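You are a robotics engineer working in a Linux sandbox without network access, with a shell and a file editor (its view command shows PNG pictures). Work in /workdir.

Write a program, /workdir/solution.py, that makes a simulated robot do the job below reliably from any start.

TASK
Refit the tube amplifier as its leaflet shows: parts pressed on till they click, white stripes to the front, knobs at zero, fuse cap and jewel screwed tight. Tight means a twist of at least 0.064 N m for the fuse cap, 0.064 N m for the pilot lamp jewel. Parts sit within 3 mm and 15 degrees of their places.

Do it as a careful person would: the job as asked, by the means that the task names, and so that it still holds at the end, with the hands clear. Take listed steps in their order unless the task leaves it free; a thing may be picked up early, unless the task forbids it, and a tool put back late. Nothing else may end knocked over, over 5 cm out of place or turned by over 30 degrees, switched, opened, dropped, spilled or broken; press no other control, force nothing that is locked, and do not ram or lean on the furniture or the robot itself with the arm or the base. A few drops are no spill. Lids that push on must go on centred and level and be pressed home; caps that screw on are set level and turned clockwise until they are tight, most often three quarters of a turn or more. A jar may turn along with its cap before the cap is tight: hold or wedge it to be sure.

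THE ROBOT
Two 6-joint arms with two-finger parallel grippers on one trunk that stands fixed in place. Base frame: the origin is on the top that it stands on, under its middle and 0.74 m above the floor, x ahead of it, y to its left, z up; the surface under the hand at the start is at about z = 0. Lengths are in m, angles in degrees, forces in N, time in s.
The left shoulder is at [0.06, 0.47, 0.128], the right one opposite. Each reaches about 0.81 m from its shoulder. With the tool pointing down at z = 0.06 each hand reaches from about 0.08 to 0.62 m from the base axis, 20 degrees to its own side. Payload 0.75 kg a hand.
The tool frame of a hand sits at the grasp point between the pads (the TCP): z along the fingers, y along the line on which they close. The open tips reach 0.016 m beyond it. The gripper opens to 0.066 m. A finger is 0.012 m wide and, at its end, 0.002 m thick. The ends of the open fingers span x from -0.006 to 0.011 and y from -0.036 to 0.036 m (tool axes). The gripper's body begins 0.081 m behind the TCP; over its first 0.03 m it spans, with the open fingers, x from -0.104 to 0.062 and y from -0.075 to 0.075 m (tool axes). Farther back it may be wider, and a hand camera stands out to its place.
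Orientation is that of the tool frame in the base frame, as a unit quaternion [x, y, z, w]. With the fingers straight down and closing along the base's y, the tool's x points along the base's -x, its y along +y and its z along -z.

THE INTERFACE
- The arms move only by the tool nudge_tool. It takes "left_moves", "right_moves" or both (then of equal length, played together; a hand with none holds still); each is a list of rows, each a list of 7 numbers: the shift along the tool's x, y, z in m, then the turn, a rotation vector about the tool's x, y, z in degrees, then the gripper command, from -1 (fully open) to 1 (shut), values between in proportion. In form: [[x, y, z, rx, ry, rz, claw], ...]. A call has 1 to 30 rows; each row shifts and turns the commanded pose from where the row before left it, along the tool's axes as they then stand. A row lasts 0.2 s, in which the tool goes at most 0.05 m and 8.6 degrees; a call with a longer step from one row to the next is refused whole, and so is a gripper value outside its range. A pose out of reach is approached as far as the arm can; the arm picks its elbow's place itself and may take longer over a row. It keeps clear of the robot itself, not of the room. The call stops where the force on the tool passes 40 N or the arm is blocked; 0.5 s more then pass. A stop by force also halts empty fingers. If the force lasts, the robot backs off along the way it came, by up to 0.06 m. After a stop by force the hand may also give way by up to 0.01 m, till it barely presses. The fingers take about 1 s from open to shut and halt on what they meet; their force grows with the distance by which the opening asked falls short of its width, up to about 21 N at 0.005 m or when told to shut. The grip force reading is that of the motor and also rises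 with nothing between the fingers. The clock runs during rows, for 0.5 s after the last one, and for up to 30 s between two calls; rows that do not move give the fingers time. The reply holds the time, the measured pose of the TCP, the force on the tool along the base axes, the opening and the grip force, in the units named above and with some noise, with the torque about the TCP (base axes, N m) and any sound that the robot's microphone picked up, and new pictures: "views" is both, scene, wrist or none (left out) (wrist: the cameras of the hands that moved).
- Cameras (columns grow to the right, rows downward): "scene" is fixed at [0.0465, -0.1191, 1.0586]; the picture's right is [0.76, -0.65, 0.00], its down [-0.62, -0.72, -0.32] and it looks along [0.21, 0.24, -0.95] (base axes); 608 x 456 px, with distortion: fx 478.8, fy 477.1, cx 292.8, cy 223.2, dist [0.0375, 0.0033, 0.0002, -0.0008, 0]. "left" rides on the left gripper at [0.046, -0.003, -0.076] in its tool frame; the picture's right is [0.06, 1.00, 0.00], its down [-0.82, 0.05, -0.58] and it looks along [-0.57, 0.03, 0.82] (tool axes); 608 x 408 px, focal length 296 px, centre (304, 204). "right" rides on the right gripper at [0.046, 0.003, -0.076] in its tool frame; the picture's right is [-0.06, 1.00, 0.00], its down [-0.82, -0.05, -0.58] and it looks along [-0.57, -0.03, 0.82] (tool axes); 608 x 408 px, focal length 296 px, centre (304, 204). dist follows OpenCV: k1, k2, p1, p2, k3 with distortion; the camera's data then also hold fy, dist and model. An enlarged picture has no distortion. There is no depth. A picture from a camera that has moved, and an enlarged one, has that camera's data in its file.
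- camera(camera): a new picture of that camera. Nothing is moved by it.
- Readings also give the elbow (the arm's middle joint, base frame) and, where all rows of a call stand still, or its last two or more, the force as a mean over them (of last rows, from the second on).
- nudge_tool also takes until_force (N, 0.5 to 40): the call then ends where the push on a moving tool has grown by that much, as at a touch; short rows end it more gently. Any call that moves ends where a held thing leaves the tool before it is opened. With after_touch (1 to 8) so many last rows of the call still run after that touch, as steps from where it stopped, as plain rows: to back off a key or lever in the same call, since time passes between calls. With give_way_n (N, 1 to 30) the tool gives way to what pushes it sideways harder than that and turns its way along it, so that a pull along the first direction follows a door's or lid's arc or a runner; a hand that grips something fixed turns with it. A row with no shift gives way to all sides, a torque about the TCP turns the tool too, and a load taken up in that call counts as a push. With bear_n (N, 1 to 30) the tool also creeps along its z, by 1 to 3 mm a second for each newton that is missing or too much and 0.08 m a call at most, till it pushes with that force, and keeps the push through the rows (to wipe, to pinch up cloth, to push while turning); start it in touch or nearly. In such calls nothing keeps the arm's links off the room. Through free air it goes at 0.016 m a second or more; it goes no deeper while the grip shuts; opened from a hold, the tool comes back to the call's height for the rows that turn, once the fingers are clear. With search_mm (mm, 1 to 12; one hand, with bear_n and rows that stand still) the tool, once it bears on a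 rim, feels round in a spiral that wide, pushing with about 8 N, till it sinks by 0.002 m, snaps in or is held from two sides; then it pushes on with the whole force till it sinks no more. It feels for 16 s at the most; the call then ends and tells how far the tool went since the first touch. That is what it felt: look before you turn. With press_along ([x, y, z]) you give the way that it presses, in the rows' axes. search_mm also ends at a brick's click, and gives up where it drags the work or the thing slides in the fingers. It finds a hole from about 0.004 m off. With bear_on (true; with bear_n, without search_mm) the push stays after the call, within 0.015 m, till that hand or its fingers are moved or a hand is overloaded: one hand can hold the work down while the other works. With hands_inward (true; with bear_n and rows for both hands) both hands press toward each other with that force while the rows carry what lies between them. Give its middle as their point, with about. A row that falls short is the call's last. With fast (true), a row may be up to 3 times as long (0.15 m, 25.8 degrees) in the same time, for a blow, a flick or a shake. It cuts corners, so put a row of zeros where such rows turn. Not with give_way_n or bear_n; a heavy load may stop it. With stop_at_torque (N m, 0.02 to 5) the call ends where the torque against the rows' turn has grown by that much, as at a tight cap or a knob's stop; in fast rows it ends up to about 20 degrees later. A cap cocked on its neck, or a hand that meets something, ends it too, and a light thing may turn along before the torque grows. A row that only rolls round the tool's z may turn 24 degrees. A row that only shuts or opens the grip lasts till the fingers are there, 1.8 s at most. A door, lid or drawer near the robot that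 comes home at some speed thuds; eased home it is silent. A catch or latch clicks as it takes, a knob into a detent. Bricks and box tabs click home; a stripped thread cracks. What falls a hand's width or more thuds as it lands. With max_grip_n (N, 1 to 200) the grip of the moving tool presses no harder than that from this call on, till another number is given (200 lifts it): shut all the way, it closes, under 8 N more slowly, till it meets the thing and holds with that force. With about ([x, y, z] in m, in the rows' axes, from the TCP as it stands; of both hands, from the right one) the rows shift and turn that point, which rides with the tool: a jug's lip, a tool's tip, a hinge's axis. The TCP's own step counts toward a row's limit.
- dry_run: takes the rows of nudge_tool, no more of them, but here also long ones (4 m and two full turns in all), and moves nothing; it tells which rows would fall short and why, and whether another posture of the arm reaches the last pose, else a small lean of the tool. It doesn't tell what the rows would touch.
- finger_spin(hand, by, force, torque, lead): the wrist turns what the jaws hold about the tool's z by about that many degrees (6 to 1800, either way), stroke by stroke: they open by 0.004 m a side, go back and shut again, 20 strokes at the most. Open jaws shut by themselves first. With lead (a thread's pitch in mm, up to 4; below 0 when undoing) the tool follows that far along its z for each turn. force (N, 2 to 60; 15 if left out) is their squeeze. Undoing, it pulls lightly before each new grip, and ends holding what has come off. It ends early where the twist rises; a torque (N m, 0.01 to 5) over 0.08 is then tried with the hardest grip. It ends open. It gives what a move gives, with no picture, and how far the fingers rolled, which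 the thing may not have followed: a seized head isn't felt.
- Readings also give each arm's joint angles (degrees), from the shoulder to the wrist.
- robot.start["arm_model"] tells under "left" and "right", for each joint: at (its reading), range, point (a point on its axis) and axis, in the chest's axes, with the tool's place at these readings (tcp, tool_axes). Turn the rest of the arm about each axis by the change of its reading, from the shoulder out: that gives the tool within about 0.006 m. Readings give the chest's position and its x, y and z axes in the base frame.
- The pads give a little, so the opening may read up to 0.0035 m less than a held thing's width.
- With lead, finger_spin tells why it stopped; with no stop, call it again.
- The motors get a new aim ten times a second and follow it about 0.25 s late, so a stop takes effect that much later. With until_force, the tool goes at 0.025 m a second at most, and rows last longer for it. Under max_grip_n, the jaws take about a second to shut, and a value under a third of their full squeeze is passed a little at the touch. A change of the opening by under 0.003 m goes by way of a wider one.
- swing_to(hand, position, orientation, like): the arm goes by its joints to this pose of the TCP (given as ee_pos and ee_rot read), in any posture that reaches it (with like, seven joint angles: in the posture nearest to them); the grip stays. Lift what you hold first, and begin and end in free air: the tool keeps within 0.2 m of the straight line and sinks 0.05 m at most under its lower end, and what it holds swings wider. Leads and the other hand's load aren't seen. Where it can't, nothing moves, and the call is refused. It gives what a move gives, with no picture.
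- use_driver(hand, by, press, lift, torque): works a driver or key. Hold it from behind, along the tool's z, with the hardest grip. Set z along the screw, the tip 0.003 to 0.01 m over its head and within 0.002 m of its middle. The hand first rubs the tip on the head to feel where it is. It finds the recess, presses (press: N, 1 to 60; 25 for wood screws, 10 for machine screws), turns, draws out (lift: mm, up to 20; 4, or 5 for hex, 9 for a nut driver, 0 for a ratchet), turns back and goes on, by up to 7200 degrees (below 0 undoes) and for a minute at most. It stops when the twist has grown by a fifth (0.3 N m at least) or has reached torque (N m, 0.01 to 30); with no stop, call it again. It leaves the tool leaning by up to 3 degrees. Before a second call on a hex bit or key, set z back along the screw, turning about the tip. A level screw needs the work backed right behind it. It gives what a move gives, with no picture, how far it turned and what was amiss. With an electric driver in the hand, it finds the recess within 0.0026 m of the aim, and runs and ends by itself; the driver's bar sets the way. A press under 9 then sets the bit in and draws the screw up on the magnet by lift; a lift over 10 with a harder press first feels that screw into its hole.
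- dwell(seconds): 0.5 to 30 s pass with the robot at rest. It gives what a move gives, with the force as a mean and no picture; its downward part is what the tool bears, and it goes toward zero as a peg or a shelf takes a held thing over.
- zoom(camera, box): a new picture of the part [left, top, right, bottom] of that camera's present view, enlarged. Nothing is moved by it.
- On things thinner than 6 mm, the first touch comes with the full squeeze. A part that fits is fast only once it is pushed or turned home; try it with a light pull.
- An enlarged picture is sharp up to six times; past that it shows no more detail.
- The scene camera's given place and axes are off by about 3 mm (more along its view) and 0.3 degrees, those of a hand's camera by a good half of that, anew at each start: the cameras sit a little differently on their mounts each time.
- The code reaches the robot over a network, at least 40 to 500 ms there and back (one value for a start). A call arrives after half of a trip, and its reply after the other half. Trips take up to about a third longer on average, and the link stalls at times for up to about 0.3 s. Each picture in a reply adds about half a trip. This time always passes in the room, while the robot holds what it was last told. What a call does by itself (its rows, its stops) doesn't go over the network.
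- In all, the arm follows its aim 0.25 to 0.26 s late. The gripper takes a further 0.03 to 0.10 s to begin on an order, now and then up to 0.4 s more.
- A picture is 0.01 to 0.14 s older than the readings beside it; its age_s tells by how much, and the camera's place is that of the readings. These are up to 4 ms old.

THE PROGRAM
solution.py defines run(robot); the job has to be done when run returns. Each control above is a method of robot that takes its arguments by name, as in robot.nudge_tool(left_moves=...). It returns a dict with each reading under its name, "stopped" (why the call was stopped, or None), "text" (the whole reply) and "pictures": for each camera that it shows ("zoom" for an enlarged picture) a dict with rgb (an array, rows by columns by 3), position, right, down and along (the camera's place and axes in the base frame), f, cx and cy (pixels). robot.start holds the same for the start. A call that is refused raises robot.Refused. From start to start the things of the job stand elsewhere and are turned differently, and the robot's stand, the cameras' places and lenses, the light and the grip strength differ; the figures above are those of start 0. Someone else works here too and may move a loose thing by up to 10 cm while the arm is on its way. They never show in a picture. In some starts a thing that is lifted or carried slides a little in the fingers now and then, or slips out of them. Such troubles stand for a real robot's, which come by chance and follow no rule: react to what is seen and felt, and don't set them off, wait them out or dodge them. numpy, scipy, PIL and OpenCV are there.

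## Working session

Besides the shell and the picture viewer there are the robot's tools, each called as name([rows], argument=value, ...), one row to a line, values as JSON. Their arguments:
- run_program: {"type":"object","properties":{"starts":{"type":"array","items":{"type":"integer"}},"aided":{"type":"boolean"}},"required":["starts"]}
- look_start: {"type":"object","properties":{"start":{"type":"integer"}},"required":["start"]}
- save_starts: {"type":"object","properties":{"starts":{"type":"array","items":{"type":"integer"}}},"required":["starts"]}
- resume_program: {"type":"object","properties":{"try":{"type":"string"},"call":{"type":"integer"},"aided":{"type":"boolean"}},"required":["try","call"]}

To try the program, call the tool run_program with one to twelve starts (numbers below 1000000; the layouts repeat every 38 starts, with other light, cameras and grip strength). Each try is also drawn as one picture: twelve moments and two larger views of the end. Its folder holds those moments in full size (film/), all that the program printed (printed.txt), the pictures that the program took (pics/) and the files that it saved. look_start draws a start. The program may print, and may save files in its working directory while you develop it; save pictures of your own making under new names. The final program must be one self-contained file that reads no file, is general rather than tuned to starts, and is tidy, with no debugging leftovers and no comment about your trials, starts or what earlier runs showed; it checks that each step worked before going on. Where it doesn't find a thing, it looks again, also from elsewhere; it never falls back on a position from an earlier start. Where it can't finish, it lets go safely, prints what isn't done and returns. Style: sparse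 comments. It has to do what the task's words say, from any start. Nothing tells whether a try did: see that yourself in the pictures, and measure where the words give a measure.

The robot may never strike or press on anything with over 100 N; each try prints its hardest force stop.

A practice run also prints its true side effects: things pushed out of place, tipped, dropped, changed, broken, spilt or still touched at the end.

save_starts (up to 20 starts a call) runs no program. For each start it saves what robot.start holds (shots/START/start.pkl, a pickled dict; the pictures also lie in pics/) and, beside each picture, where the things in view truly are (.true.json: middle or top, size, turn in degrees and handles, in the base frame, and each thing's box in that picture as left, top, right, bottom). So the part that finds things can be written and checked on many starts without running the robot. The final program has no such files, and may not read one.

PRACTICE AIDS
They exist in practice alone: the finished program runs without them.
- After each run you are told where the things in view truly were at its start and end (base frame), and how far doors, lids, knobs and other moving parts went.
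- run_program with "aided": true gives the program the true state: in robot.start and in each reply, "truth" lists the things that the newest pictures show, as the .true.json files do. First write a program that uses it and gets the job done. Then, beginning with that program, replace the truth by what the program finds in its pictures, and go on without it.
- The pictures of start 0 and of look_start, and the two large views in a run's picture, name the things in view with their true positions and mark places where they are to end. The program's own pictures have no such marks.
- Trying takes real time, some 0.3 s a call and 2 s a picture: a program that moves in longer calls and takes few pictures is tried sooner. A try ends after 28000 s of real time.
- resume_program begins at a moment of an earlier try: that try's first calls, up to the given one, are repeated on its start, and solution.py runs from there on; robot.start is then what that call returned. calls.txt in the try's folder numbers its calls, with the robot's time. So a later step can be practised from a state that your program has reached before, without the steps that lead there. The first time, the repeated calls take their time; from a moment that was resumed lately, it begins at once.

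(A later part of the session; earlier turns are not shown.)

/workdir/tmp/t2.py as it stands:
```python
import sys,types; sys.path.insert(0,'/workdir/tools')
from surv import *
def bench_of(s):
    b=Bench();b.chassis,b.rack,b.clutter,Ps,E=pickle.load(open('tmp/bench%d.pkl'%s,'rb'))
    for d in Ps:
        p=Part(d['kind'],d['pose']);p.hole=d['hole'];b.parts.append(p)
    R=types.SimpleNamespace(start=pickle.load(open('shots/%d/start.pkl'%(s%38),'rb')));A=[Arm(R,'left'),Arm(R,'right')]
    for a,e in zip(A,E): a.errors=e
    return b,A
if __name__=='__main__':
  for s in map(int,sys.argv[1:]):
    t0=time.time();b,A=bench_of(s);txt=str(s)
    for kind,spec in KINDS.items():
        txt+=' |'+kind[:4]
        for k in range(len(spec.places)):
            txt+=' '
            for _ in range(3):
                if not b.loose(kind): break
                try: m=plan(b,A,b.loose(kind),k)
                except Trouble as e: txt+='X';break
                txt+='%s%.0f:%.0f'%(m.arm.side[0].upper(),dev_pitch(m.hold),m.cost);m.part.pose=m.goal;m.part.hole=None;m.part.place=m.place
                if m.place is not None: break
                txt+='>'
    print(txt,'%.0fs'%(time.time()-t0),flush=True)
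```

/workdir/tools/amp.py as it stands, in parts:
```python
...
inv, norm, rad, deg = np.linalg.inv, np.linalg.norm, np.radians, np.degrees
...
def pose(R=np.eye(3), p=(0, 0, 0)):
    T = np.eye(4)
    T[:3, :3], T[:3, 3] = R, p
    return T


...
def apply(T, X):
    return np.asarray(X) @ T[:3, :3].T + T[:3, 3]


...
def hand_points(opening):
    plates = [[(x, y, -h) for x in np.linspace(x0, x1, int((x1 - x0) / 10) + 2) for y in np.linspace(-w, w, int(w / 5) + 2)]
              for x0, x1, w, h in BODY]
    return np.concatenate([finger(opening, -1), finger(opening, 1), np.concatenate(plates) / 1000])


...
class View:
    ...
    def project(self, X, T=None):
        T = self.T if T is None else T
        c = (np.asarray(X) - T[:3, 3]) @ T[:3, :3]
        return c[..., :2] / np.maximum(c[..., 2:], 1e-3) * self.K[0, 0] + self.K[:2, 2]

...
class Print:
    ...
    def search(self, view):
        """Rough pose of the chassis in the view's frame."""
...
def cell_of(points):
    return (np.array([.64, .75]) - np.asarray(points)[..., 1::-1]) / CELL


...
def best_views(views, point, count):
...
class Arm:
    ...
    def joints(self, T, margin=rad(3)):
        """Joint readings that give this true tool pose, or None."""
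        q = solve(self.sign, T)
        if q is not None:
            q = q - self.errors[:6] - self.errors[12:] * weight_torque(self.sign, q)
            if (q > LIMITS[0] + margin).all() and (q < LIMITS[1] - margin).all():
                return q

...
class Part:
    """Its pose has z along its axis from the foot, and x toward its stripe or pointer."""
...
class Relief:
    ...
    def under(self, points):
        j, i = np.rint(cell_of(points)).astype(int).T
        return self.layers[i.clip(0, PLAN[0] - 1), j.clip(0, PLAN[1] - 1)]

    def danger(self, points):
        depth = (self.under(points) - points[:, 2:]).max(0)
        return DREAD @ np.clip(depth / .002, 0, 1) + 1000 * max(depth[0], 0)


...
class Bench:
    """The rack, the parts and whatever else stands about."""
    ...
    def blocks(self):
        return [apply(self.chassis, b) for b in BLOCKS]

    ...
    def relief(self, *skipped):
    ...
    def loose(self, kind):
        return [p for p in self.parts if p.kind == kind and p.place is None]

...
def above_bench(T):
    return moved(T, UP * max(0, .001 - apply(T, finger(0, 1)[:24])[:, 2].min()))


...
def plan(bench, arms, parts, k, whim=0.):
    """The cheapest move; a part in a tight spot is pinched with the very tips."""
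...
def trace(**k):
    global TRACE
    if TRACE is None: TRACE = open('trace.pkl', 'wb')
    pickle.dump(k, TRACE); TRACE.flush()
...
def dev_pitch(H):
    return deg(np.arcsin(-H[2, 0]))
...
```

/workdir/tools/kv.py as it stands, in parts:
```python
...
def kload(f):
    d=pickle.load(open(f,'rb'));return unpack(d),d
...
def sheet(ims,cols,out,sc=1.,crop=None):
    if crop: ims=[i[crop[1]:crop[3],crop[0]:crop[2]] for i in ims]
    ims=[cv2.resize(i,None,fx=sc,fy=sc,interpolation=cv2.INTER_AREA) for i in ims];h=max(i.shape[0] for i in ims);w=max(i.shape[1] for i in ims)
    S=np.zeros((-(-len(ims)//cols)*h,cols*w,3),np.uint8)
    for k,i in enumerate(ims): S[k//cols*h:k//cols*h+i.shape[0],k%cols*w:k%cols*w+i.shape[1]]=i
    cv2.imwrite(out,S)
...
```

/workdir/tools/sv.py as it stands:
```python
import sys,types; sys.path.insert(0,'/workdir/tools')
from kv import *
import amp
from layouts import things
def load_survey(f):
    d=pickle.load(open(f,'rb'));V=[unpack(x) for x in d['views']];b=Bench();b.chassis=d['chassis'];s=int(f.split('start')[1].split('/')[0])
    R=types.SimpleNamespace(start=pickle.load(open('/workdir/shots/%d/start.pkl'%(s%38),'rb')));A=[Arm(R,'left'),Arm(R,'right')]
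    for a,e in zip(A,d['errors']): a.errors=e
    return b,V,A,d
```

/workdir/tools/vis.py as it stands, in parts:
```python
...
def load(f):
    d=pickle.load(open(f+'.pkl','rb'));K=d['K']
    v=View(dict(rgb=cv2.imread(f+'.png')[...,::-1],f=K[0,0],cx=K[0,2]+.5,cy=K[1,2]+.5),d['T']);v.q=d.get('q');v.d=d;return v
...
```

```bash
cd /workdir; for s in 126 127; do echo == $s; awk '/===== jewel/{c++} c==2' runs/030_start$s/dev.txt | awk '/===== cap/{exit} {print}' | grep -v 'hover\|refit\|pnp\|scrut\|!!' | awk '!/^stroke/ || /False/ || (++n%22==1)' | cut -c1-120 | head -20; done; cat > tools/tr.py <<'EOF'
import sys; sys.path.insert(0,'/workdir/tools')
from amp import *
def trace_of(d):
    f=open(d+'/trace.pkl','rb');out=[]
    while True:
        try: out.append(pickle.load(f))
        except EOFError: return out
if __name__=='__main__':
    T=trace_of(sys.argv[1]);a,b=float(sys.argv[2]),float(sys.argv[3]);t=0
    for e in T:
        t=e.get('t',t)
        if not a<=t<=b: continue
        if 'log' in e: print('     #',e['log'][:110])
        elif 'goal' in e: print('       miss',deg(last['q']-e['goal']),e['free'])
        else: last=e;print('%.1f'%t,e['side'][0],len(e['aims']),'p',e['tool'][:3,3]*1000,'q6 %.1f w %.1f'%(deg(e['q'][5]),e['width']*1000),'F',e['force'],'tz',e['torque'][2])
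EOF
python tools/tr.py runs/030_start158 1290 1392 | cut -c1-130 | head -90
```

```text
== 126
===== jewel 0 right cost 9.1 pitch 0 [ 0.18 -0.14  0.  ]   t 1712
examine jewel [ 0.   -0.98  1.83 -0.19] score 0.65
grip jewel w 22.5 [ 0.05  0.26 -0.18 -0.75  0.3  -0.27]
roll range -2 10
plunge 0 aim [0. 0.] at [1.2  0.33] depth 2.1
stroke 10 True [ 1.42  0.73 -0.55] w 21.7 0.03 t1756
stroke 458 True [-3.57  1.7  -2.8 ] w 21.7 -0.02 t1841
stroke 905 True [-1.11  1.15 -3.52] w 22.7 0.02 t1919
stroke 1353 True [-1.82  1.23 -3.45] w 22.2 0.0 t1996
NOTE not tight after 1717
grip jewel w 21.5 [ 0.25  0.19  0.43 -1.67  1.51  0.61]
plunge 1 aim [-0.25  0.  ] at [-1.82 -0.58] depth 0.4
TROUBLE stopped in row 6 (right hand): the held thing left the tool; the commanded pose is now the measured one
SURVEY missing ['preamp', 'jewel'] scores [0.71 0.71 0.67 0.66 0.66 0.64 0.63] lying [] cpu 177
TROUBLE no jewel is seen
SURVEY missing ['preamp'] scores [0.71 0.7  0.67 0.66 0.66 0.65 0.63 0.44] lying [] cpu 199
== 127
===== jewel 0 right cost 12.1 pitch 0 [ 0.16 -0.    0.  ]   t 1320
examine jewel [ 0.   -0.37  2.53  0.08] score 0.64
grip jewel w 22.9 [-0.01  0.06 -0.29  0.2  -0.65  1.06]
roll range -1 7
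plunge 0 aim [0. 0.] at [ 1.72 -0.87] depth 2.6
stroke 6 True [ 0.46 -1.11 -1.94] w 23.3 0.0 t1356
stroke 293 True [ 3.64 -1.55 -0.63] w 21.8 0.07 t1455
stroke 581 True [ 0.74 -1.25 -1.55] w 23.1 0.03 t1550
stroke 866 True [ 3.15 -1.41 -4.77] w 21.8 0.02 t1638
stroke 1149 True [-0.13 -1.   -5.64] w 22.0 0.02 t1724
stroke 1435 True [ 0.07 -1.04 -5.54] w 23.3 0.02 t1821
NOTE not tight after 1707
grip jewel w 21.3 [-0.01  0.33 -0.46  0.51 -1.22 -0.57]
plunge 1 aim [0. 0.] at [ 0.48 -1.63] depth 1.5
stroke 6 True [-1.64 -1.45  0.14] w 21.8 0.1 t1930
TROUBLE stopped in row 4 (right hand): the force on the tool passed its limit at 41 N (the readings are from after the s
set down short 0.9
SURVEY missing ['preamp', 'jewel'] scores [0.77 0.69 0.65 0.64 0.64 0.64 0.63] lying [] cpu 124
TROUBLE no jewel is seen
SURVEY missing ['preamp', 'jewel'] scores [0.77 0.67 0.65 0.64 0.64 0.64 0.62] lying [] cpu 147
1291.6 r 3 p [273.96 -71.51  81.01] q6 73.9 w 21.8 F [ 1.5  2.2 -0.9] tz -0.02
     # stroke 1310 True [-0.07  0.22 -3.25] w 21.8 -0.02 t1292
1292.8 r 2 p [273.81 -71.4   81.2 ] q6 53.1 w 30.9 F [ 0.6  1.8 -1.3] tz -0.01
1295.0 r 3 p [273.02 -71.25  80.92] q6 73.7 w 21.8 F [1.  3.4 0. ] tz 0.0
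     # stroke 1331 True [-1.01  0.47 -3.34] w 21.8 0.0 t1295
1296.2 r 2 p [273.79 -71.81  81.3 ] q6 53.3 w 30.9 F [ 0.7  0.8 -0.3] tz 0.02
1298.5 r 3 p [272.28 -71.06  81.16] q6 74.0 w 21.8 F [ 0.7  2.  -0.8] tz 0.01
     # stroke 1352 True [-1.75  0.66 -3.1 ] w 21.8 0.01 t1298
1299.6 r 2 p [273.77 -72.63  81.47] q6 53.5 w 30.9 F [-1.1  1.  -0.1] tz 0.0
1301.8 r 3 p [272.24 -71.12  81.8 ] q6 73.9 w 21.8 F [0.2 2.2 0.2] tz -0.01
     # stroke 1372 True [-1.79  0.6  -2.46] w 21.8 -0.01 t1302
1303.1 r 2 p [273.62 -72.29  81.74] q6 53.7 w 30.9 F [0.6 2.2 0.2] tz 0.0
1305.4 r 3 p [273.98 -71.55  82.26] q6 74.2 w 21.8 F [ 0.2  1.8 -0.2] tz -0.02
     # stroke 1393 True [-0.05  0.17 -2.  ] w 21.8 -0.02 t1305
1306.5 r 2 p [273.99 -71.55  82.54] q6 53.1 w 30.9 F [1.4 2.6 0. ] tz 0.02
1307.9 r 4 p [274.2  -71.55  79.51] q6 52.7 w 30.9 F [-1.  -2.3  0.2] tz 0.01
       miss [-0.   -0.05  0.24 -0.05 -0.41  0.09] True
1309.7 r 3 p [275.01 -70.75  79.48] q6 57.7 w 22.8 F [0.7 0.3 2.5] tz -0.02
     #   !! t1310 stopped in row 3 (right hand): the torque grew by the amount asked; th 
     # stroke 1398 False [ 0.98  0.97 -4.78] w 22.8 -0.02 t1310
1310.8 r 3 p [274.95 -70.88  79.55] q6 57.0 w 22.8 F [ 0.  -0.2 -7.5] tz -0.06
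1312.0 r 2 p [275.19 -69.9   80.12] q6 52.8 w 30.9 F [ 1.3  1.4 -1.8] tz -0.02
1313.1 r 3 p [274.6  -71.4   81.18] q6 52.1 w 30.9 F [-0.3  1.4 -0.8] tz 0.02
       miss [ 0.03 -0.02 -0.18 -0.12  0.13 -0.59] True
1318.1 r 15 p [274.37 -71.39  81.51] q6 71.7 w 21.4 F [ 0.   0.9 -0.2] tz 0.06
     # tighten 19.6 True after 1398 0.06
     # stroke 1418 True [ 0.34  0.33 -2.75] w 21.4 0.06 t1318
1319.2 r 2 p [274.49 -71.61  81.67] q6 54.3 w 30.3 F [ 0.1  0.6 -1.7] tz 0.0
1320.9 r 3 p [274.25 -71.49  81.98] q6 74.2 w 21.8 F [ 1.1  0.1 -0.1] tz 0.08
     # stroke 1438 True [ 0.22  0.23 -2.28] w 21.8 0.08 t1321
1322.0 r 2 p [273.88 -71.84  82.08] q6 53.9 w 30.9 F [-1.   0.4 -1.8] tz 0.01
1324.3 r 3 p [273.72 -71.33  83.02] q6 74.2 w 21.8 F [-0.1 -0.6 -0.8] tz 0.09
     # stroke 1458 True [-0.31  0.39 -1.24] w 21.8 0.09 t1324
1325.4 r 2 p [273.94 -70.95  83.21] q6 53.9 w 30.9 F [-0.1  0.1 -1.7] tz -0.03
1326.6 r 3 p [274.34 -69.74  83.25] q6 52.0 w 30.9 F [ 1.4  1.8 -0.7] tz 0.02
       miss [-0.   -0.02 -0.49  0.07  0.22 -0.64] True
1327.6 r 2 p [273.97 -71.1   81.36] q6 52.4 w 30.9 F [1.9 2.1 0. ] tz 0.01
       miss [ 0.05 -0.01 -0.1  -0.05  0.03 -0.22] True
1329.8 r 3 p [275.7  -71.92  81.29] q6 73.2 w 21.8 F [1.3 1.9 1.2] tz 0.05
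     # stroke 1479 True [ 1.67 -0.19 -2.97] w 21.8 0.05 t1330
1331.0 r 2 p [275.09 -71.75  81.19] q6 53.5 w 30.9 F [ 0.8  2.  -0.1] tz 0.01
1333.2 r 3 p [273.87 -71.4   81.31] q6 73.9 w 21.8 F [ 0.2 -0.4 -0.2] tz 0.05
     # stroke 1499 True [-0.16  0.32 -2.95] w 21.8 0.05 t1333
1334.4 r 2 p [274.37 -71.8   81.68] q6 53.6 w 30.9 F [-0.3  1.2 -0.6] tz 0.01
1336.7 r 3 p [275.13 -71.85  81.9 ] q6 74.2 w 21.8 F [ 1.4  1.9 -0.4] tz 0.03
     # stroke 1520 True [ 1.1  -0.12 -2.36] w 21.8 0.03 t1337
1337.9 r 2 p [274.86 -71.29  81.72] q6 53.7 w 30.9 F [-0.4 -0.2 -1.1] tz 0.02
1340.1 r 3 p [274.15 -71.56  82.06] q6 74.2 w 21.8 F [ 0.9 -0.4  0.4] tz 0.03
     # stroke 1540 True [ 0.12  0.17 -2.2 ] w 21.8 0.03 t1340
1341.3 r 2 p [274.24 -71.41  82.03] q6 53.5 w 30.9 F [ 0.1  0.6 -0.9] tz -0.01
1343.5 r 3 p [275.08 -71.86  82.15] q6 74.2 w 21.8 F [ 1.4 -0.5  0.2] tz 0.02
     # stroke 1561 True [ 1.05 -0.13 -2.11] w 21.8 0.02 t1344
1344.5 r 2 p [274.85 -71.57  82.2 ] q6 53.5 w 30.9 F [0.6 1.3 0.7] tz 0.02
1346.8 r 3 p [273.89 -71.33  81.97] q6 74.1 w 21.8 F [0.5 1.5 1.1] tz -0.01
     # stroke 1582 True [-0.14  0.39 -2.29] w 21.8 -0.01 t1347
1347.9 r 2 p [273.71 -72.03  82.18] q6 53.5 w 30.9 F [-1.1  0.8 -0.9] tz -0.02
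1350.4 r 3 p [272.93 -71.28  82.38] q6 73.9 w 21.8 F [-0.2  0.1 -0.1] tz 0.0
     # stroke 1602 True [-1.1   0.44 -1.88] w 21.8 0.0 t1350
1351.5 r 2 p [274.58 -71.82  82.5 ] q6 53.8 w 30.9 F [-0.2 -0.4 -0.2] tz 0.0
1352.9 r 4 p [273.07 -72.1   82.1 ] q6 52.6 w 30.9 F [-2.  -0.9  0. ] tz -0.03
       miss [ 0.03 -0.3  -0.    0.1   0.12 -0.02] True
1355.1 r 3 p [271.86 -70.91  81.9 ] q6 73.1 w 21.8 F [ 0.1  1.4 -0.2] tz -0.04
     # stroke 1623 True [-2.17  0.81 -2.36] w 21.8 -0.04 t1355
1356.3 r 2 p [271.88 -71.9   81.81] q6 53.7 w 30.9 F [-1.7  0.7  0.4] tz 0.0
1357.2 r 2 p [274.5  -71.72  81.82] q6 52.5 w 30.9 F [-0.2 -0.5  0.5] tz -0.03
       miss [ 0.04  0.    0.   -0.26 -0.07 -0.14] True
1359.5 r 3 p [275.5  -71.57  81.71] q6 73.4 w 22.1 F [-0.7 -1.1  0.5] tz 0.02
     # stroke 1644 True [ 1.47  0.16 -2.55] w 22.1 0.02 t1360
1360.7 r 2 p [275.52 -71.42  81.74] q6 53.2 w 30.9 F [ 0.3 -0.2  0.4] tz 0.0
1361.8 r 3 p [273.28 -71.82  80.63] q6 52.2 w 30.9 F [0.4 0.2 0.5] tz -0.02
       miss [-0.02  0.01  0.21  0.2  -0.2  -0.44] True
1364.1 r 3 p [268.69 -70.23  80.67] q6 72.9 w 21.8 F [-0.7  1.7  0.5] tz 0.06
     # stroke 1665 True [-5.34  1.49 -3.58] w 21.8 0.06 t1364
1365.3 r 2 p [271.17 -72.09  80.6 ] q6 53.8 w 30.9 F [-0.1 -0.6  0.3] tz -0.01
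1366.3 r 2 p [273.74 -71.76  81.02] q6 52.6 w 30.9 F [-0.4 -0.6  0.1] tz -0.01
       miss [ 0.02  0.   -0.08 -0.03  0.17 -0.04] True
1368.6 r 3 p [276.99 -72.    80.82] q6 73.2 w 22.1 F [ 0.7 -1.3  5.9] tz 0.04
     # stroke 1685 True [ 2.96 -0.28 -3.44] w 22.1 0.04 t1369
1369.7 r 2 p [275.94 -71.12  80.64] q6 53.3 w 30.3 F [ 0.  -1.  -0.2] tz 0.0
1370.9 r 3 p [274.94 -70.85  80.67] q6 52.8 w 30.3 F [ 0.5 -0.7  0.3] tz 0.0
       miss [-0.01 -0.03  0.04 -0.13 -0.4   0.18] True
1371.8 r 2 p [272.63 -72.3   80.42] q6 52.3 w 30.3 F [-0.8 -1.5  0.2] tz 0.02
       miss [ 0.    0.04 -0.01  0.27  0.34 -0.31] True
1372.8 r 2 p [273.96 -71.68  80.48] q6 52.5 w 30.3 F [-0.3  0.3 -0.1] tz 0.0
       miss [ 0.01 -0.   -0.01 -0.03  0.01 -0.09] True
1374.6 r 3 p [273.15 -70.97  80.41] q6 58.5 w 22.8 F [-1.2  0.1  1.4] tz -0.03
     #   !! t1375 stopped in row 3 (right hand): the torque grew by the amount asked; th 
     # stroke 1691 False [-0.88  0.76 -3.85] w 22.8 -0.03 t1375
1375.8 r 3 p [273.22 -71.    80.56] q6 57.9 w 22.8 F [-2.  -1.9 -7.6] tz -0.05
1377.0 r 2 p [274.53 -69.57  82.4 ] q6 53.2 w 30.6 F [-0.1 -1.  -1.6] tz -0.01
```

```bash
cd /workdir; python - <<'EOF'
import re,glob
for s in ['030_start%d'%s for s in (158,126,127,161,137,143,153,130,128,124)]:
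  for kind in ('jewel','cap'):
    if kind=='cap' and s[-3:] not in('158','130'): continue
    txt='';on=False
    for l in open('runs/%s/dev.txt'%s):
        if l.startswith('====='): on=l.split()[1]==kind
        if on and l.startswith('roll'): txt+='(%s)'%l.split()[3]
        if on and l.startswith('stroke'):
            w=float(re.search(r'w ([\d.]+)',l)[1]);txt+=str(min(9,max(0,int(round((w-21.4)/.35)))))+('!' if 'False' in l else '')
        if on and l.startswith('tighten'): txt+='T'
    print(s[-3:],kind,txt)
EOF
python tools/kv.py 3 1 $(ls runs/030_start158/*ex_jewel* | head -1) $(ls runs/030_start158/*held_jewel* | head -1) $(ls runs/030_start158/*ex_cap.* | head -1); python - <<'EOF'
import sys; sys.path.insert(0,'/workdir/tools')
from kv import *
ims=[]
for f in [sorted(glob.glob('runs/030_start%d/*%s.pkl'%(s,k)))[0] for s,k in((161,'ex_jewel'),(161,'held_jewel'),(161,'ex_cap'))]:
    v,d=kload(f);ims.append(v.rgb[...,::-1].copy())
sheet(ims,3,'tmp/a.png',1,crop=(100,0,508,408))
EOF
```

```text
158 jewel (10)6163451626336164164164261616345162262461631635416263261626311112111114!T011111111112124!T1(10)
158 cap (28)1112565114663114664111!T
126 jewel (10)1251551541153146236154155154145136111211162541621355123621225511262254156122621521531
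127 jewel (7)5521455213554112245541155541155414552135541155321111555211112255521111355524555111111455211555212555413455113553135521145514552145521
161 jewel (9)15536355155154164164364363551551643615515436326436355155155164155164363!T
137 jewel (10)2542551551551461541541643624515415515516436245154264154155154154254462!T
143 jewel (10)1542522521532525445254452525425445254452534525254452525455254245!T
153 jewel (10)15615516316446255164362552641644615515516515516416346164165164164463!T
130 jewel (16)1562364146315514641551551463256156!T
130 cap (35)261611!T0616161616152!T
128 jewel (16)146414641465156315615641563255146!T
124 jewel (8)(10)136325511165155155146146256155115514631651264111641641551163164461461164164164155!T
```

View /workdir/tmp/a.png

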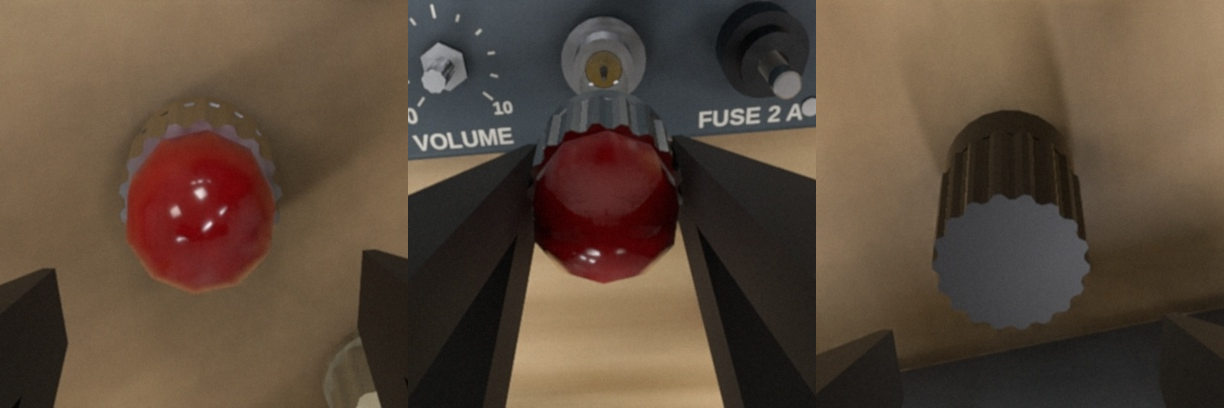

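```bash
cd /workdir; grep -n 'pop' runs/030_start143/dev.txt runs/030_start130/dev.txt| cut -c1-170; python - <<'EOF'
import sys; sys.path.insert(0,'/workdir/tools')
from tr import *
for s in (143,130):
    T=trace_of('runs/030_start%d'%s)
    for i,e in enumerate(T):
        if 'pop' in e.get('log','') and '!!' in e['log']:
            print('--',s)
            for x in T[i-9:i+2]:
                if 'log' in x: print('     #',x['log'][:90])
                elif 'goal' not in x: print('%.1f'%x['t'],x['side'][0],len(x['aims']),'p',x['tool'][:3,3]*1000,'z',deg(x['tool'][:2,2]),'q6 %.1f w %.1f'%(deg(x['q'][5]),x['width']*1000),'F',x['force'],'tz',x['torque'][2])
EOF
ls runs/008_start15 | tr '\n' ' ' | cut -c1-600
```

```text
runs/030_start143/dev.txt:322:  !! t1696 stopped in row 3 (right hand): the torque grew by the amount asked; th heard: pop
runs/030_start143/dev.txt:381:  !! t1954  heard: pop
runs/030_start130/dev.txt:218:  !! t1291  heard: pop
-- 143
1685.7 r 2 p [276.31 -67.12  79.33] z [-0.82 -0.53] q6 55.1 w 30.8 F [-0.4  0.2  0.6] tz -0.02
1687.1 r 3 p [277.79 -66.61  79.31] z [-0.35 -0.44] q6 55.7 w 30.8 F [-0.6 -0.2  0.6] tz 0.04
1689.5 r 3 p [280.49 -68.78  79.16] z [-0.26 -0.7 ] q6 76.5 w 22.9 F [-1.2 -4.   1.6] tz 0.11
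     # stroke 1267 True [ 3.06 -2.16 -3.12] w 22.9 0.11 t1690
1691.8 r 2 p [278.82 -67.06  79.24] z [-0.43 -0.38] q6 55.4 w 30.8 F [-0.8  0.4  0.4] tz 0.02
1693.2 r 3 p [277.42 -65.82  79.59] z [-0.82 -0.08] q6 55.2 w 30.8 F [-0.6 -2.3 -0.6] tz 0.0
1695.6 r 3 p [281.46 -69.04  79.73] z [-0.78 -0.31] q6 74.6 w 23.1 F [-1.4 -2.3 -0.7] tz -0.06
     #   !! t1696 stopped in row 3 (right hand): the torque grew by the amount asked; th heard: p
     # stroke 1286 False [ 4.03 -2.42 -2.55] w 23.1 -0.06 t1696
-- 143
     # press 0 -0.0 []
1951.2 l 4 p [276.33 141.76  78.47] z [ 0.57 -1.24] q6 -138.1 w 20.7 F [ 1.1 -1.2 11.1] tz -0.04
     #   !! t1951  heard: snap
     # press 5 -0.9 ['snap']
1952.7 l 3 p [276.44 141.81  78.6 ] z [ 0.52 -1.31] q6 -138.0 w 20.7 F [ 2.2 -2.8 -7.8] tz 0.02
     # rest [-0.28 -0.27  0.42 -0.3   0.24 -0.75]
1953.8 l 1 p [276.33 141.89  78.61] z [ 0.57 -1.25] q6 -138.2 w 29.5 F [ 1.1 -1.6 -0.5] tz -0.04
     #   !! t1954  heard: pop
1955.7 l 5 p [276.93 141.2  110.28] z [ 0.24 -0.75] q6 -137.9 w 29.5 F [-0.3 -0.2 -1.4] tz 0.02
-- 130
     # hover [-0.06  0.09  0.02  0.38  0.09 -0.74]
1288.4 l 4 p [274.7  -19.16  90.13] z [ 3.04 -7.21] q6 9.1 w 11.0 F [-0.3 -0.6  1.7] tz 0.03
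     # plunge 0 aim [0. 0.] at [ 0.59 -0.17] depth 5.3
1289.8 l 3 p [274.81 -19.53  84.85] z [ 3.07 -7.26] q6 9.1 w 11.0 F [-0.4 -1.2  3.6] tz -0.03
     #   !! t1290  heard: snap
     # press 0 -0.6 ['snap']
1291.0 l 3 p [274.76 -19.7   85.94] z [ 3.04 -7.24] q6 9.1 w 11.0 F [-1.8  3.1  1. ] tz 0.0
     #   !! t1291  heard: pop
     # rest [-0.11  0.13 -0.02  0.65 -0.72  0.51]
a0.pkl a0.png a0nov.pkl a0nov.png a0oct.pkl a0oct.png a0shaft.pkl a0shaft.png a1.pkl a1.png a1nov.pkl a1nov.png a1oct.pkl a1oct.png a1shaft.pkl a1shaft.png a2.pkl a2.png a2nov.pkl a2nov.png a2oct.pkl a2oct.png a2shaft.pkl a2shaft.png b0.pkl b0.png b0fus.pkl b0fus.png b0oct.pkl b0oct.png b0pil.pkl b0pil.png b1.pkl b1.png b1fus.pkl b1fus.png b1oct.pkl b1oct.png b1pil.pkl b1pil.png b2.pkl b2.png b2fus.pkl b2fus.png b2oct.pkl b2oct.png b2pil.pkl b2pil.png calls.txt cell.pkl dev.txt f0.pkl f0.png f1.pkl f1.png f2.pkl f2.png f3.pkl f3.png film film.png g0.pkl g0.png g1.pkl g1.png g2.pkl g2.png g3.pk
```

```bash
cd /workdir; python - <<'EOF'
import sys; sys.path.insert(0,'/workdir/tools')
from tr import *
import glob,collections
R=collections.defaultdict(list)
for d in glob.glob('runs/030*'):
    T=trace_of(d)
    for i,e in enumerate(T):
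        if e.get('log','').startswith('====='): kind=e['log'].split()[1]
        if e.get('log','').startswith('rest'):
            b=[x for x in T[:i] if 'side' in x][-2:];a=[x for x in T[i:i+6] if 'side' in x][0]
            R[kind].append([b[0]['force'][2],b[1]['force'][2],a['force'][2],(b[1]['tool']-b[0]['tool'])[2,3]*1000,(a['tool']-b[1]['tool'])[2,3]*1000,norm((a['tool']-b[1]['tool'])[:2,3])*1000,norm(b[1]['force'][:2])])
for k,v in R.items():
    v=np.array(v);print(k,len(v),'mean',v.mean(0),'sd',v.std(0))
print(np.array(R['knob'])[:14])
EOF
```

```text
power 23 mean [ 4.16 -1.21  0.16  0.01 -0.04  0.48  2.06] sd [4.29 3.6  0.66 0.1  0.47 0.38 1.2 ]
rectifier 11 mean [ 5.08 -0.14  0.27 -0.04  0.06  0.27  2.8 ] sd [3.71 4.17 0.52 0.09 0.55 0.28 2.15]
capacitor 21 mean [ 6.71 -2.72 -0.3   0.05  0.1   0.35  2.04] sd [3.97 1.96 0.71 0.06 0.33 0.3  1.3 ]
preamp 26 mean [ 7.85 -1.03 -0.08  0.02  0.01  0.28  2.16] sd [2.45 2.57 0.56 0.08 0.16 0.25 1.47]
shield 26 mean [-0.27 -0.33 -0.18 -0.09  0.08  0.31  1.68] sd [0.98 0.52 0.71 0.56 0.28 0.29 1.02]
bulb 10 mean [ 5.88 -0.21 -0.11  0.35 -0.14  0.49  2.5 ] sd [2.84 1.34 0.64 0.64 0.55 0.39 1.11]
fuse 10 mean [ 1.09 -0.51 -0.09 -0.63  0.78  0.55  2.72] sd [2.2  1.66 0.89 1.25 1.06 0.42 1.24]
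cap 10 mean [ 0.78 -5.66 -0.99  0.04  0.72  0.7   1.37] sd [1.18 3.44 0.8  0.05 0.57 0.5  0.56]
knob 53 mean [ 7.95 -1.61 -0.15  0.04  0.06  0.48  2.22] sd [3.3  2.46 0.65 0.14 0.21 0.74 1.84]
jewel 7 mean [-0.29 -6.51 -1.2   0.03  0.69  1.02  1.23] sd [0.98 2.22 0.53 0.03 0.56 0.41 0.56]
[[ 7.6  -1.1  -0.5   0.07  0.07  0.01  0.41]
 [ 8.4   3.8  -0.8  -0.05  0.13  0.79  0.32]
 [ 5.3  -4.9  -0.1   0.07  0.05  0.57  1.87]
 [ 4.4  -6.   -0.6  -0.04  0.13  0.31  1.02]
 [ 7.    2.3   0.6   0.04 -0.33  0.02  4.21]
 [ 8.   -2.6   0.3  -0.07  0.03  0.2   1.44]
 [ 6.7   0.6   0.4   0.13 -0.09  0.06  2.79]
 [ 8.6  -3.8  -0.2   0.14  0.55  0.42  0.2 ]
 [13.3   0.9   2.4   0.65  0.83  3.3  11.73]
 [13.2  -1.2   0.2   0.09  0.16  3.84  2.48]
 [11.1  -7.8  -0.5   0.13  0.01  0.14  3.56]
 [ 9.7  -1.3   0.1   0.09 -0.35  1.24  2.01]
 [ 9.7  -1.5   0.    0.08  0.1   0.18  3.95]
 [ 6.5  -5.3  -1.5  -0.01  0.73  0.74  3.61]]
```

```bash
cd /workdir; for s in 130 128 143; do echo == $s; awk '/===== capacitor.*lying/{c++} c==1' runs/030_start$s/dev.txt | awk '/=====/{n++} n>1{exit} {print}' | grep -v 'scrut' | cut -c1-150 | uniq -f 2 | head -14; done;  grep -A12 '===== capacitor 0' runs/030_start128/dev.txt | head -8 | cut -c1-150; grep -A10 '===== bulb.*lying' runs/030_start{143,161}/dev.txt | cut -c18-130 | head -24
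```

```text
== 130
===== capacitor 1 left cost 107.9 pitch 64 [0.27 0.38 0.02] stage lying t 721
examine capacitor [-0.16 -0.5  -0.44  0.45] score 0.54
  !! t742  left hand out of reach, approached as far as the arm can: row 3 (row 3: the arm would meet the robot's body; short by 0.005 m and 0.0 degre
  !! t744  left hand out of reach, approached as far as the arm can: row 6 (row 6: the arm would meet the robot's body; short by 0.003 m and 0.0 degre
  !! t746  left hand out of reach, approached as far as the arm can: row 4 (row 4: the arm would meet the robot's body; short by 0.003 m and 0.0 degre
  !! t747  left hand out of reach, approached as far as the arm can: row 3 (row 3: the arm would meet the robot's body; short by 0.003 m and 0.0 degre
  !! t749  left hand out of reach, approached as far as the arm can: row 4 (row 4: the arm would meet the robot's body; short by 0.003 m and 0.0 degre
  !! t756  left hand out of reach, approached as far as the arm can: row 5 (row 5: the arm would meet the robot's body; short by 0.003 m and 0.0 degre
  !! t759  left hand out of reach, approached as far as the arm can: row 10 (row 10: the arm would meet the robot's body; short by 0.003 m and 0.0 deg
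grip capacitor w 0.0 [ 0.55  0.03 -0.24  0.42  1.68 28.78]
TROUBLE the capacitor was missed
SURVEY missing [] scores [0.78 0.72 0.7  0.68 0.65 0.65 0.64 0.64 0.64 0.59 0.56 0.46] lying ['capacitor'] cpu 113
== 128
===== capacitor 1 right cost 100.0 pitch 64 [0.16 0.04 0.02] stage lying t 709
examine capacitor [ 0.02  0.75 -0.78  0.85] score 0.54
  !! t742 stopped in row 7 (right hand): the force on the tool passed its limit  
TROUBLE stopped in row 7 (right hand): the force on the tool passed its limit at 41 N (the readings are from after the stop); the commanded pose is no
SURVEY missing [] scores [0.76 0.73 0.72 0.72 0.69 0.69 0.68 0.66 0.65 0.62 0.53 0.77] lying ['capacitor'] cpu 102
== 143
===== capacitor 1 left cost 148.5 pitch 64 [0.19 0.3  0.02] stage lying t 638
examine capacitor [ 0.   -1.71 -0.79  0.35] score 0.55
grip capacitor w 33.4 [ 0.46 -0.37 -0.77 -0.39  0.05 -1.64]
travel cost 2.10 miss 3
refit [-0.2  -2.4  -0.   -1.75 -0.23  2.2 ] wide 0.50 score 0.49
hover [ 0.08  0.21 -0.57 -0.13  0.18 -1.25]
set down short 4.7
===== capacitor 0 left cost 12.0 pitch 0 [0.56 0.36 0.  ] stage  t 291
examine capacitor [ 9.29 -0.18  0.2   0.99] score 0.74
grip capacitor w 33.8 [ 0.12 -0.21 -0.12 -0.3   0.28 -1.53]
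refit [-0.4  -0.18 -0.   -0.78 -0.21 -0.72] wide 0.50 score 0.51
hover [ 0.24  0.13 -0.11 -0.76  0.66 -1.71]
set down short 2.8
===== capacitor 0 right cost 0.0 pitch 0 [ 0.16 -0.    0.  ]   t 327
examine capacitor [-0.93  1.2  -1.22 -0.13] score 0.71
/dev.txt:===== bulb 0 left cost 24.4 pitch 48 [0.21 0.2  0.01] stage lying t 1224
/dev.txt-examine bulb [-0.35 -1.84 -0.4  -0.16] score 0.71
/dev.txt-grip bulb w 11.0 [ 0.16 -0.3  -0.7   0.49  0.8   1.39]
/dev.txt-travel cost 589.80 miss 8
/dev.txt-travel cost 589.80 miss 8
/dev.txt-travel cost 589.80 miss 4
/dev.txt-refit [-1.3   0.31 -0.   -0.43 -0.1  -0.19] wide 0.61 score 0.62
/dev.txt-hover [ 0.03  0.2   0.02 -0.65  0.26 -1.76]
/dev.txt-set down short 5.8
/dev.txt-===== bulb 0 right cost 0.7 pitch 0 [ 0.15 -0.17  0.  ]   t 1278
/dev.txt-examine bulb [ 0.    4.45  1.64 -0.16] score 0.78

/dev.txt:===== bulb 0 left cost 21.6 pitch -40 [0.33 0.4  0.01]  lying t 812
/dev.txt-examine bulb [ 0.18 -0.07 -1.13 -1.56] score 0.70
/dev.txt-grip bulb w 10.9 [-0.07  0.06  0.03 -1.18 -0.82  4.73]
/dev.txt-pnp [ 0.36 -0.86 -0.27]
/dev.txt-refit [-0.07 -0.03  0.   -1.49  0.61 -1.67] wide 0.70 score 0.69
/dev.txt-pnp [ 0.26 -0.79  0.02]
/dev.txt-refit [-0.03  0.06  0.    0.14  0.01 -0.28] wide 0.71 score 0.71
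/dev.txt-hover [-0.13 -0.02 -0.03  0.24 -0.25  0.77]
/dev.txt-plunge 0 aim [0. 0.] at [ 1.23 -0.46] depth 5.2
/dev.txt-press 0 0.9 []
/dev.txt-  !! t853  heard: snap
```

```bash
cd /workdir; cat > tmp/pv.py <<'EOF'
import sys; sys.path.insert(0,'/workdir/tmp')
from t2 import *
import glob
def bench_from(f):
    b=Bench();b.chassis,b.rack,cl,Ps,E=pickle.load(open(f,'rb'));b.clutter=np.float32(cl);s=int(f.split('start')[1].split('/')[0])
    for d in Ps:
        p=Part(d['kind'],d['pose']);p.hole=d['hole'];p.place=d['place'];b.parts.append(p)
    R=types.SimpleNamespace(start=pickle.load(open('shots/%d/start.pkl'%(s%38),'rb')));A=[Arm(R,'left'),Arm(R,'right')]
    for a,e in zip(A,E): a.errors=e
    return b,A
def lying_bench(s,kind,run='030'):
    for f in sorted(glob.glob('runs/%s_start%s/*bench.pkl'%(run,s))):
        b,A=bench_from(f);parts=[p for p in b.loose(kind) if p.lying]
        if parts: return b,A,parts
if __name__=='__main__':
  ims=[]
  for a in sys.argv[1:]:
    s,kind=a.split(':');b,A,parts=lying_bench(s,kind)
    m=plan(b,A,parts,1 if kind=='capacitor' else 0);rel=b.relief(m.part);T=above_bench(m.part.pose@m.hold);X=apply(T,hand_points(round(m.opening,3)))
    print(a,m.part.pose[:3,3],m.part.pose[:3,2],'%.0f'%m.cost,m.arm.side,dev_pitch(m.hold),'open',m.opening,'danger %.0f'%rel.danger(X),deg(m.arm.joints(T)),'goal',m.goal[:3,3],'%.0f'%rel.danger(apply(m.goal@m.hold,hand_points(round(m.opening,3)))),deg(m.arm.joints(m.goal@m.hold)))
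    im=cv2.applyColorMap(np.uint8(np.clip(b.relief().layers[...,0]/.15,0,1)*255),cv2.COLORMAP_VIRIDIS);im=cv2.resize(im,None,fx=2,fy=2,interpolation=cv2.INTER_NEAREST)
    d=(rel.under(X)-X[:,2:])
    for x,dd in zip(X,d): cv2.circle(im,tuple(np.int32(cell_of(x)*2+1)),1,(0,0,255) if dd[0]>0 else (0,160,255) if dd[2]>0 else (255,255,255),-1)
    c=np.int32(cell_of(m.part.middle)*2);ims.append(im[max(c[1]-200,0):c[1]+200,max(c[0]-200,0):c[0]+200])
  from kv import sheet
  sheet(ims,3,'tmp/a.png')
EOF
python tmp/pv.py 130:capacitor 128:capacitor 143:capacitor; python tools/tr.py runs/030_start128 715 745 | grep -v miss | cut -c1-130
```

```text
130:capacitor [0.27 0.38 0.02] [-0.97 -0.24  0.  ] 107 left 63.999999999999986 open 0.046799999999999994 danger 83 [ 62.87 -21.35 160.1  -39.49  44.19 -68.95] goal [0.18 0.15 0.  ] 0 [ 99.44  23.04 118.31 -58.52  83.23 147.48]
128:capacitor [0.16 0.04 0.02] [ 1.   -0.03  0.  ] 100 right 63.999999999999986 open 0.046799999999999994 danger 77 [64.25 50.77 52.63 23.77 87.01 62.13] goal [ 0.14 -0.17  0.  ] 0 [106.83  21.   122.28 -53.73  82.47 146.61]
143:capacitor [0.19 0.3  0.02] [-0.94 -0.35  0.  ] 148 left 63.999999999999986 open 0.046799999999999994 danger 124 [ 91.14  -6.83 146.2  -25.99  56.25 -46.18] goal [ 0.14 -0.12  0.  ] 1 [  64.66   40.73   83.06   83.69   56.44 -114.94]
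719.8 r 30 p [226.51  25.39 121.62] q6 73.8 w 46.8 F [-0.8 -3.3 -0.5] tz 0.03
720.9 r 3 p [195.1   38.59 105.24] q6 76.1 w 46.8 F [-1.4 -4.9  0.3] tz 0.0
722.5 r 5 p [200.25  42.59  70.65] q6 76.0 w 46.8 F [1.2 0.6 1.5] tz 0.01
     # examine capacitor [ 0.02  0.75 -0.78  0.85] score 0.54
726.2 r 14 p [221.85  37.82 145.24] q6 71.3 w 46.8 F [-2.1 -4.7 -1.2] tz -0.02
728.4 r 8 p [218.79  40.01  68.19] q6 64.8 w 46.8 F [0.9 1.1 0.7] tz 0.06
729.6 r 3 p [220.14  39.07  60.94] q6 64.4 w 46.8 F [-0.3 -0.8  0.2] tz 0.03
731.8 r 8 p [213.71  43.42  34.31] q6 62.2 w 46.6 F [-2.6 -1.2 16.2] tz -0.09
733.3 r 5 p [213.08  44.16  33.63] q6 62.3 w 46.3 F [-2.9  0.9 20. ] tz -0.05
735.0 r 5 p [212.99  43.86  33.17] q6 62.3 w 46.2 F [-6.8 -0.6 21.4] tz -0.11
736.5 r 5 p [212.99  43.77  33.17] q6 62.3 w 46.2 F [-5.6  5.3 28.1] tz 0.11
738.2 r 5 p [213.    43.8   33.09] q6 62.3 w 46.2 F [-7.   5.6 30.2] tz 0.16
739.7 r 5 p [212.85  43.68  32.97] q6 62.3 w 46.2 F [-10.6   4.   35.5] tz -0.06
741.8 r 7 p [212.69  43.67  33.21] q6 62.3 w 46.8 F [ 0.   1.2 -0.2] tz -0.02
     #   !! t742 stopped in row 7 (right hand): the force on the tool passed its limit  
     # TROUBLE stopped in row 7 (right hand): the force on the tool passed its limit at 41 N (the readings are from a
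743.2 r 3 p [212.64  43.77  33.38] q6 62.3 w 46.8 F [-0.6 -1.1 -1.1] tz -0.04
```

View /workdir/tmp/a.png

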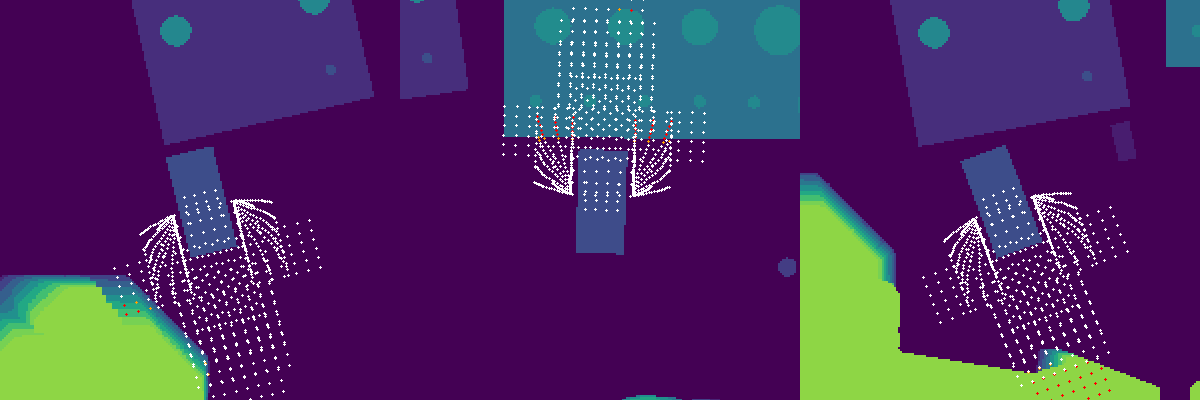

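```bash
cd /workdir; grep 'scrutiny cap' runs/030_start130/dev.txt | head -18 | cut -c19-; echo; grep 'scrutiny cap' runs/030_start143/dev.txt | cut -c19-; cat > tmp/v.py <<'EOF'
import sys; sys.path.insert(0,'/workdir/tools')
from sv import *
ims=[]
for s,c in ((130,(.223,.369)),(143,(.145,.285))):
    b,V,A,d=load_survey('runs/030_start%d/k001_survey.pkl'%s)
    for v in V: v.blocks=b.blocks()
    p=np.array([*c,.017])
    for v in best_views(V,p,5):
        u=np.int32(v.project(p));r=int(.06*v.K[0,0]/norm(v.T[:3,3]-p));im=cv2.getRectSubPix(v.rgb[...,::-1].copy(),(2*r,2*r),tuple(map(float,u)));ims.append(cv2.resize(im,(240,240)))
sheet(ims,5,'tmp/a.png')
EOF
python tmp/v.py
```

```text
 [552.28 324.99] was 0.21 lying now 0.25 lying [ 5.15 -7.72]
 [208.51 365.94] was 0.21 lying now 0.28 lying [-1.78 -0.21]
 [ 397.3  -308.79] was 0.18 lying now 0.18 lying [1.59 1.46]
 [ 494.59 -398.9 ] was 0.18 lying now 0.15 lying [-6.45  4.68]
 [570.58 -46.46] was 0.17 lying now 0.23 lying [ 8.1  -8.44]
 [ 585.5  -226.08] was 0.03 lying now 0.21 lying [-6.59 -1.75]
 [553.13 324.9 ] was 0.19 lying now 0.24 lying [ 4.77 -7.41]
 [ 489.72 -403.08] was 0.19 lying now 0.15 lying [ 8.69 -2.34]
 [571.89 -31.29] was 0.18 lying now 0.18 lying [-7.12  7.74]
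 [ 406.16 -293.2 ] was 0.16 lying now 0.25 lying [-1.44  2.82]
 [248.52 373.04] was 0.15 lying now 0.21 lying [10.7   4.89]
 [ 576.34 -235.72] was 0.04 lying now 0.19 lying [2.47 6.88]
 [ 483.31 -396.27] was 0.30 lying now 0.16 lying [8.53 7.91]
 [ 393.65 -295.83] was 0.23 lying now 0.18 lying [9.63 6.99]
 [551.77 324.69] was 0.22 lying now 0.21 lying [5.73 1.92]
 [570.88 -46.62] was 0.18 lying now 0.22 lying [ 2.81 -9.44]
 [ 481.74 -468.42] was 0.18 lying now 0.12 lying [1.28 1.88]
 [233.77 377.45] was 0.16 lying now 0.45 lying [-5.64 -9.42]

 [ 483.71 -446.61] was 0.34 lying now 0.14 lying [6.59 4.96]
 [ 395.71 -345.18] was 0.24 lying now 0.19 lying [-3.89  6.94]
 [ 490.85 -500.92] was 0.23 lying now 0.16 lying [-7.35  9.76]
 [ 522.93 -145.35] was 0.22 lying now 0.24 lying [-7.    0.48]
 [ 584.52 -273.1 ] was 0.00 lying now 0.18 lying [-4.95 -1.26]
 [  3.  254.5] was 0.00  now 0.06 lying [-5.5  -1.41]
 [ 489.15 -451.88] was 0.30 lying now 0.17 lying [11.09 -4.54]
 [ 504.32 -483.01] was 0.22 lying now 0.12 lying [ 0.72 -5.05]
 [130.11 281.17] was 0.21 lying now 0.32 lying [ 0.58 -0.16]
 [ 519.28 -147.32] was 0.16 lying now 0.26 lying [-3.24 -5.89]
 [157.08 296.26] was 0.11 lying now 0.47 lying [-6.66 -7.53]
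```

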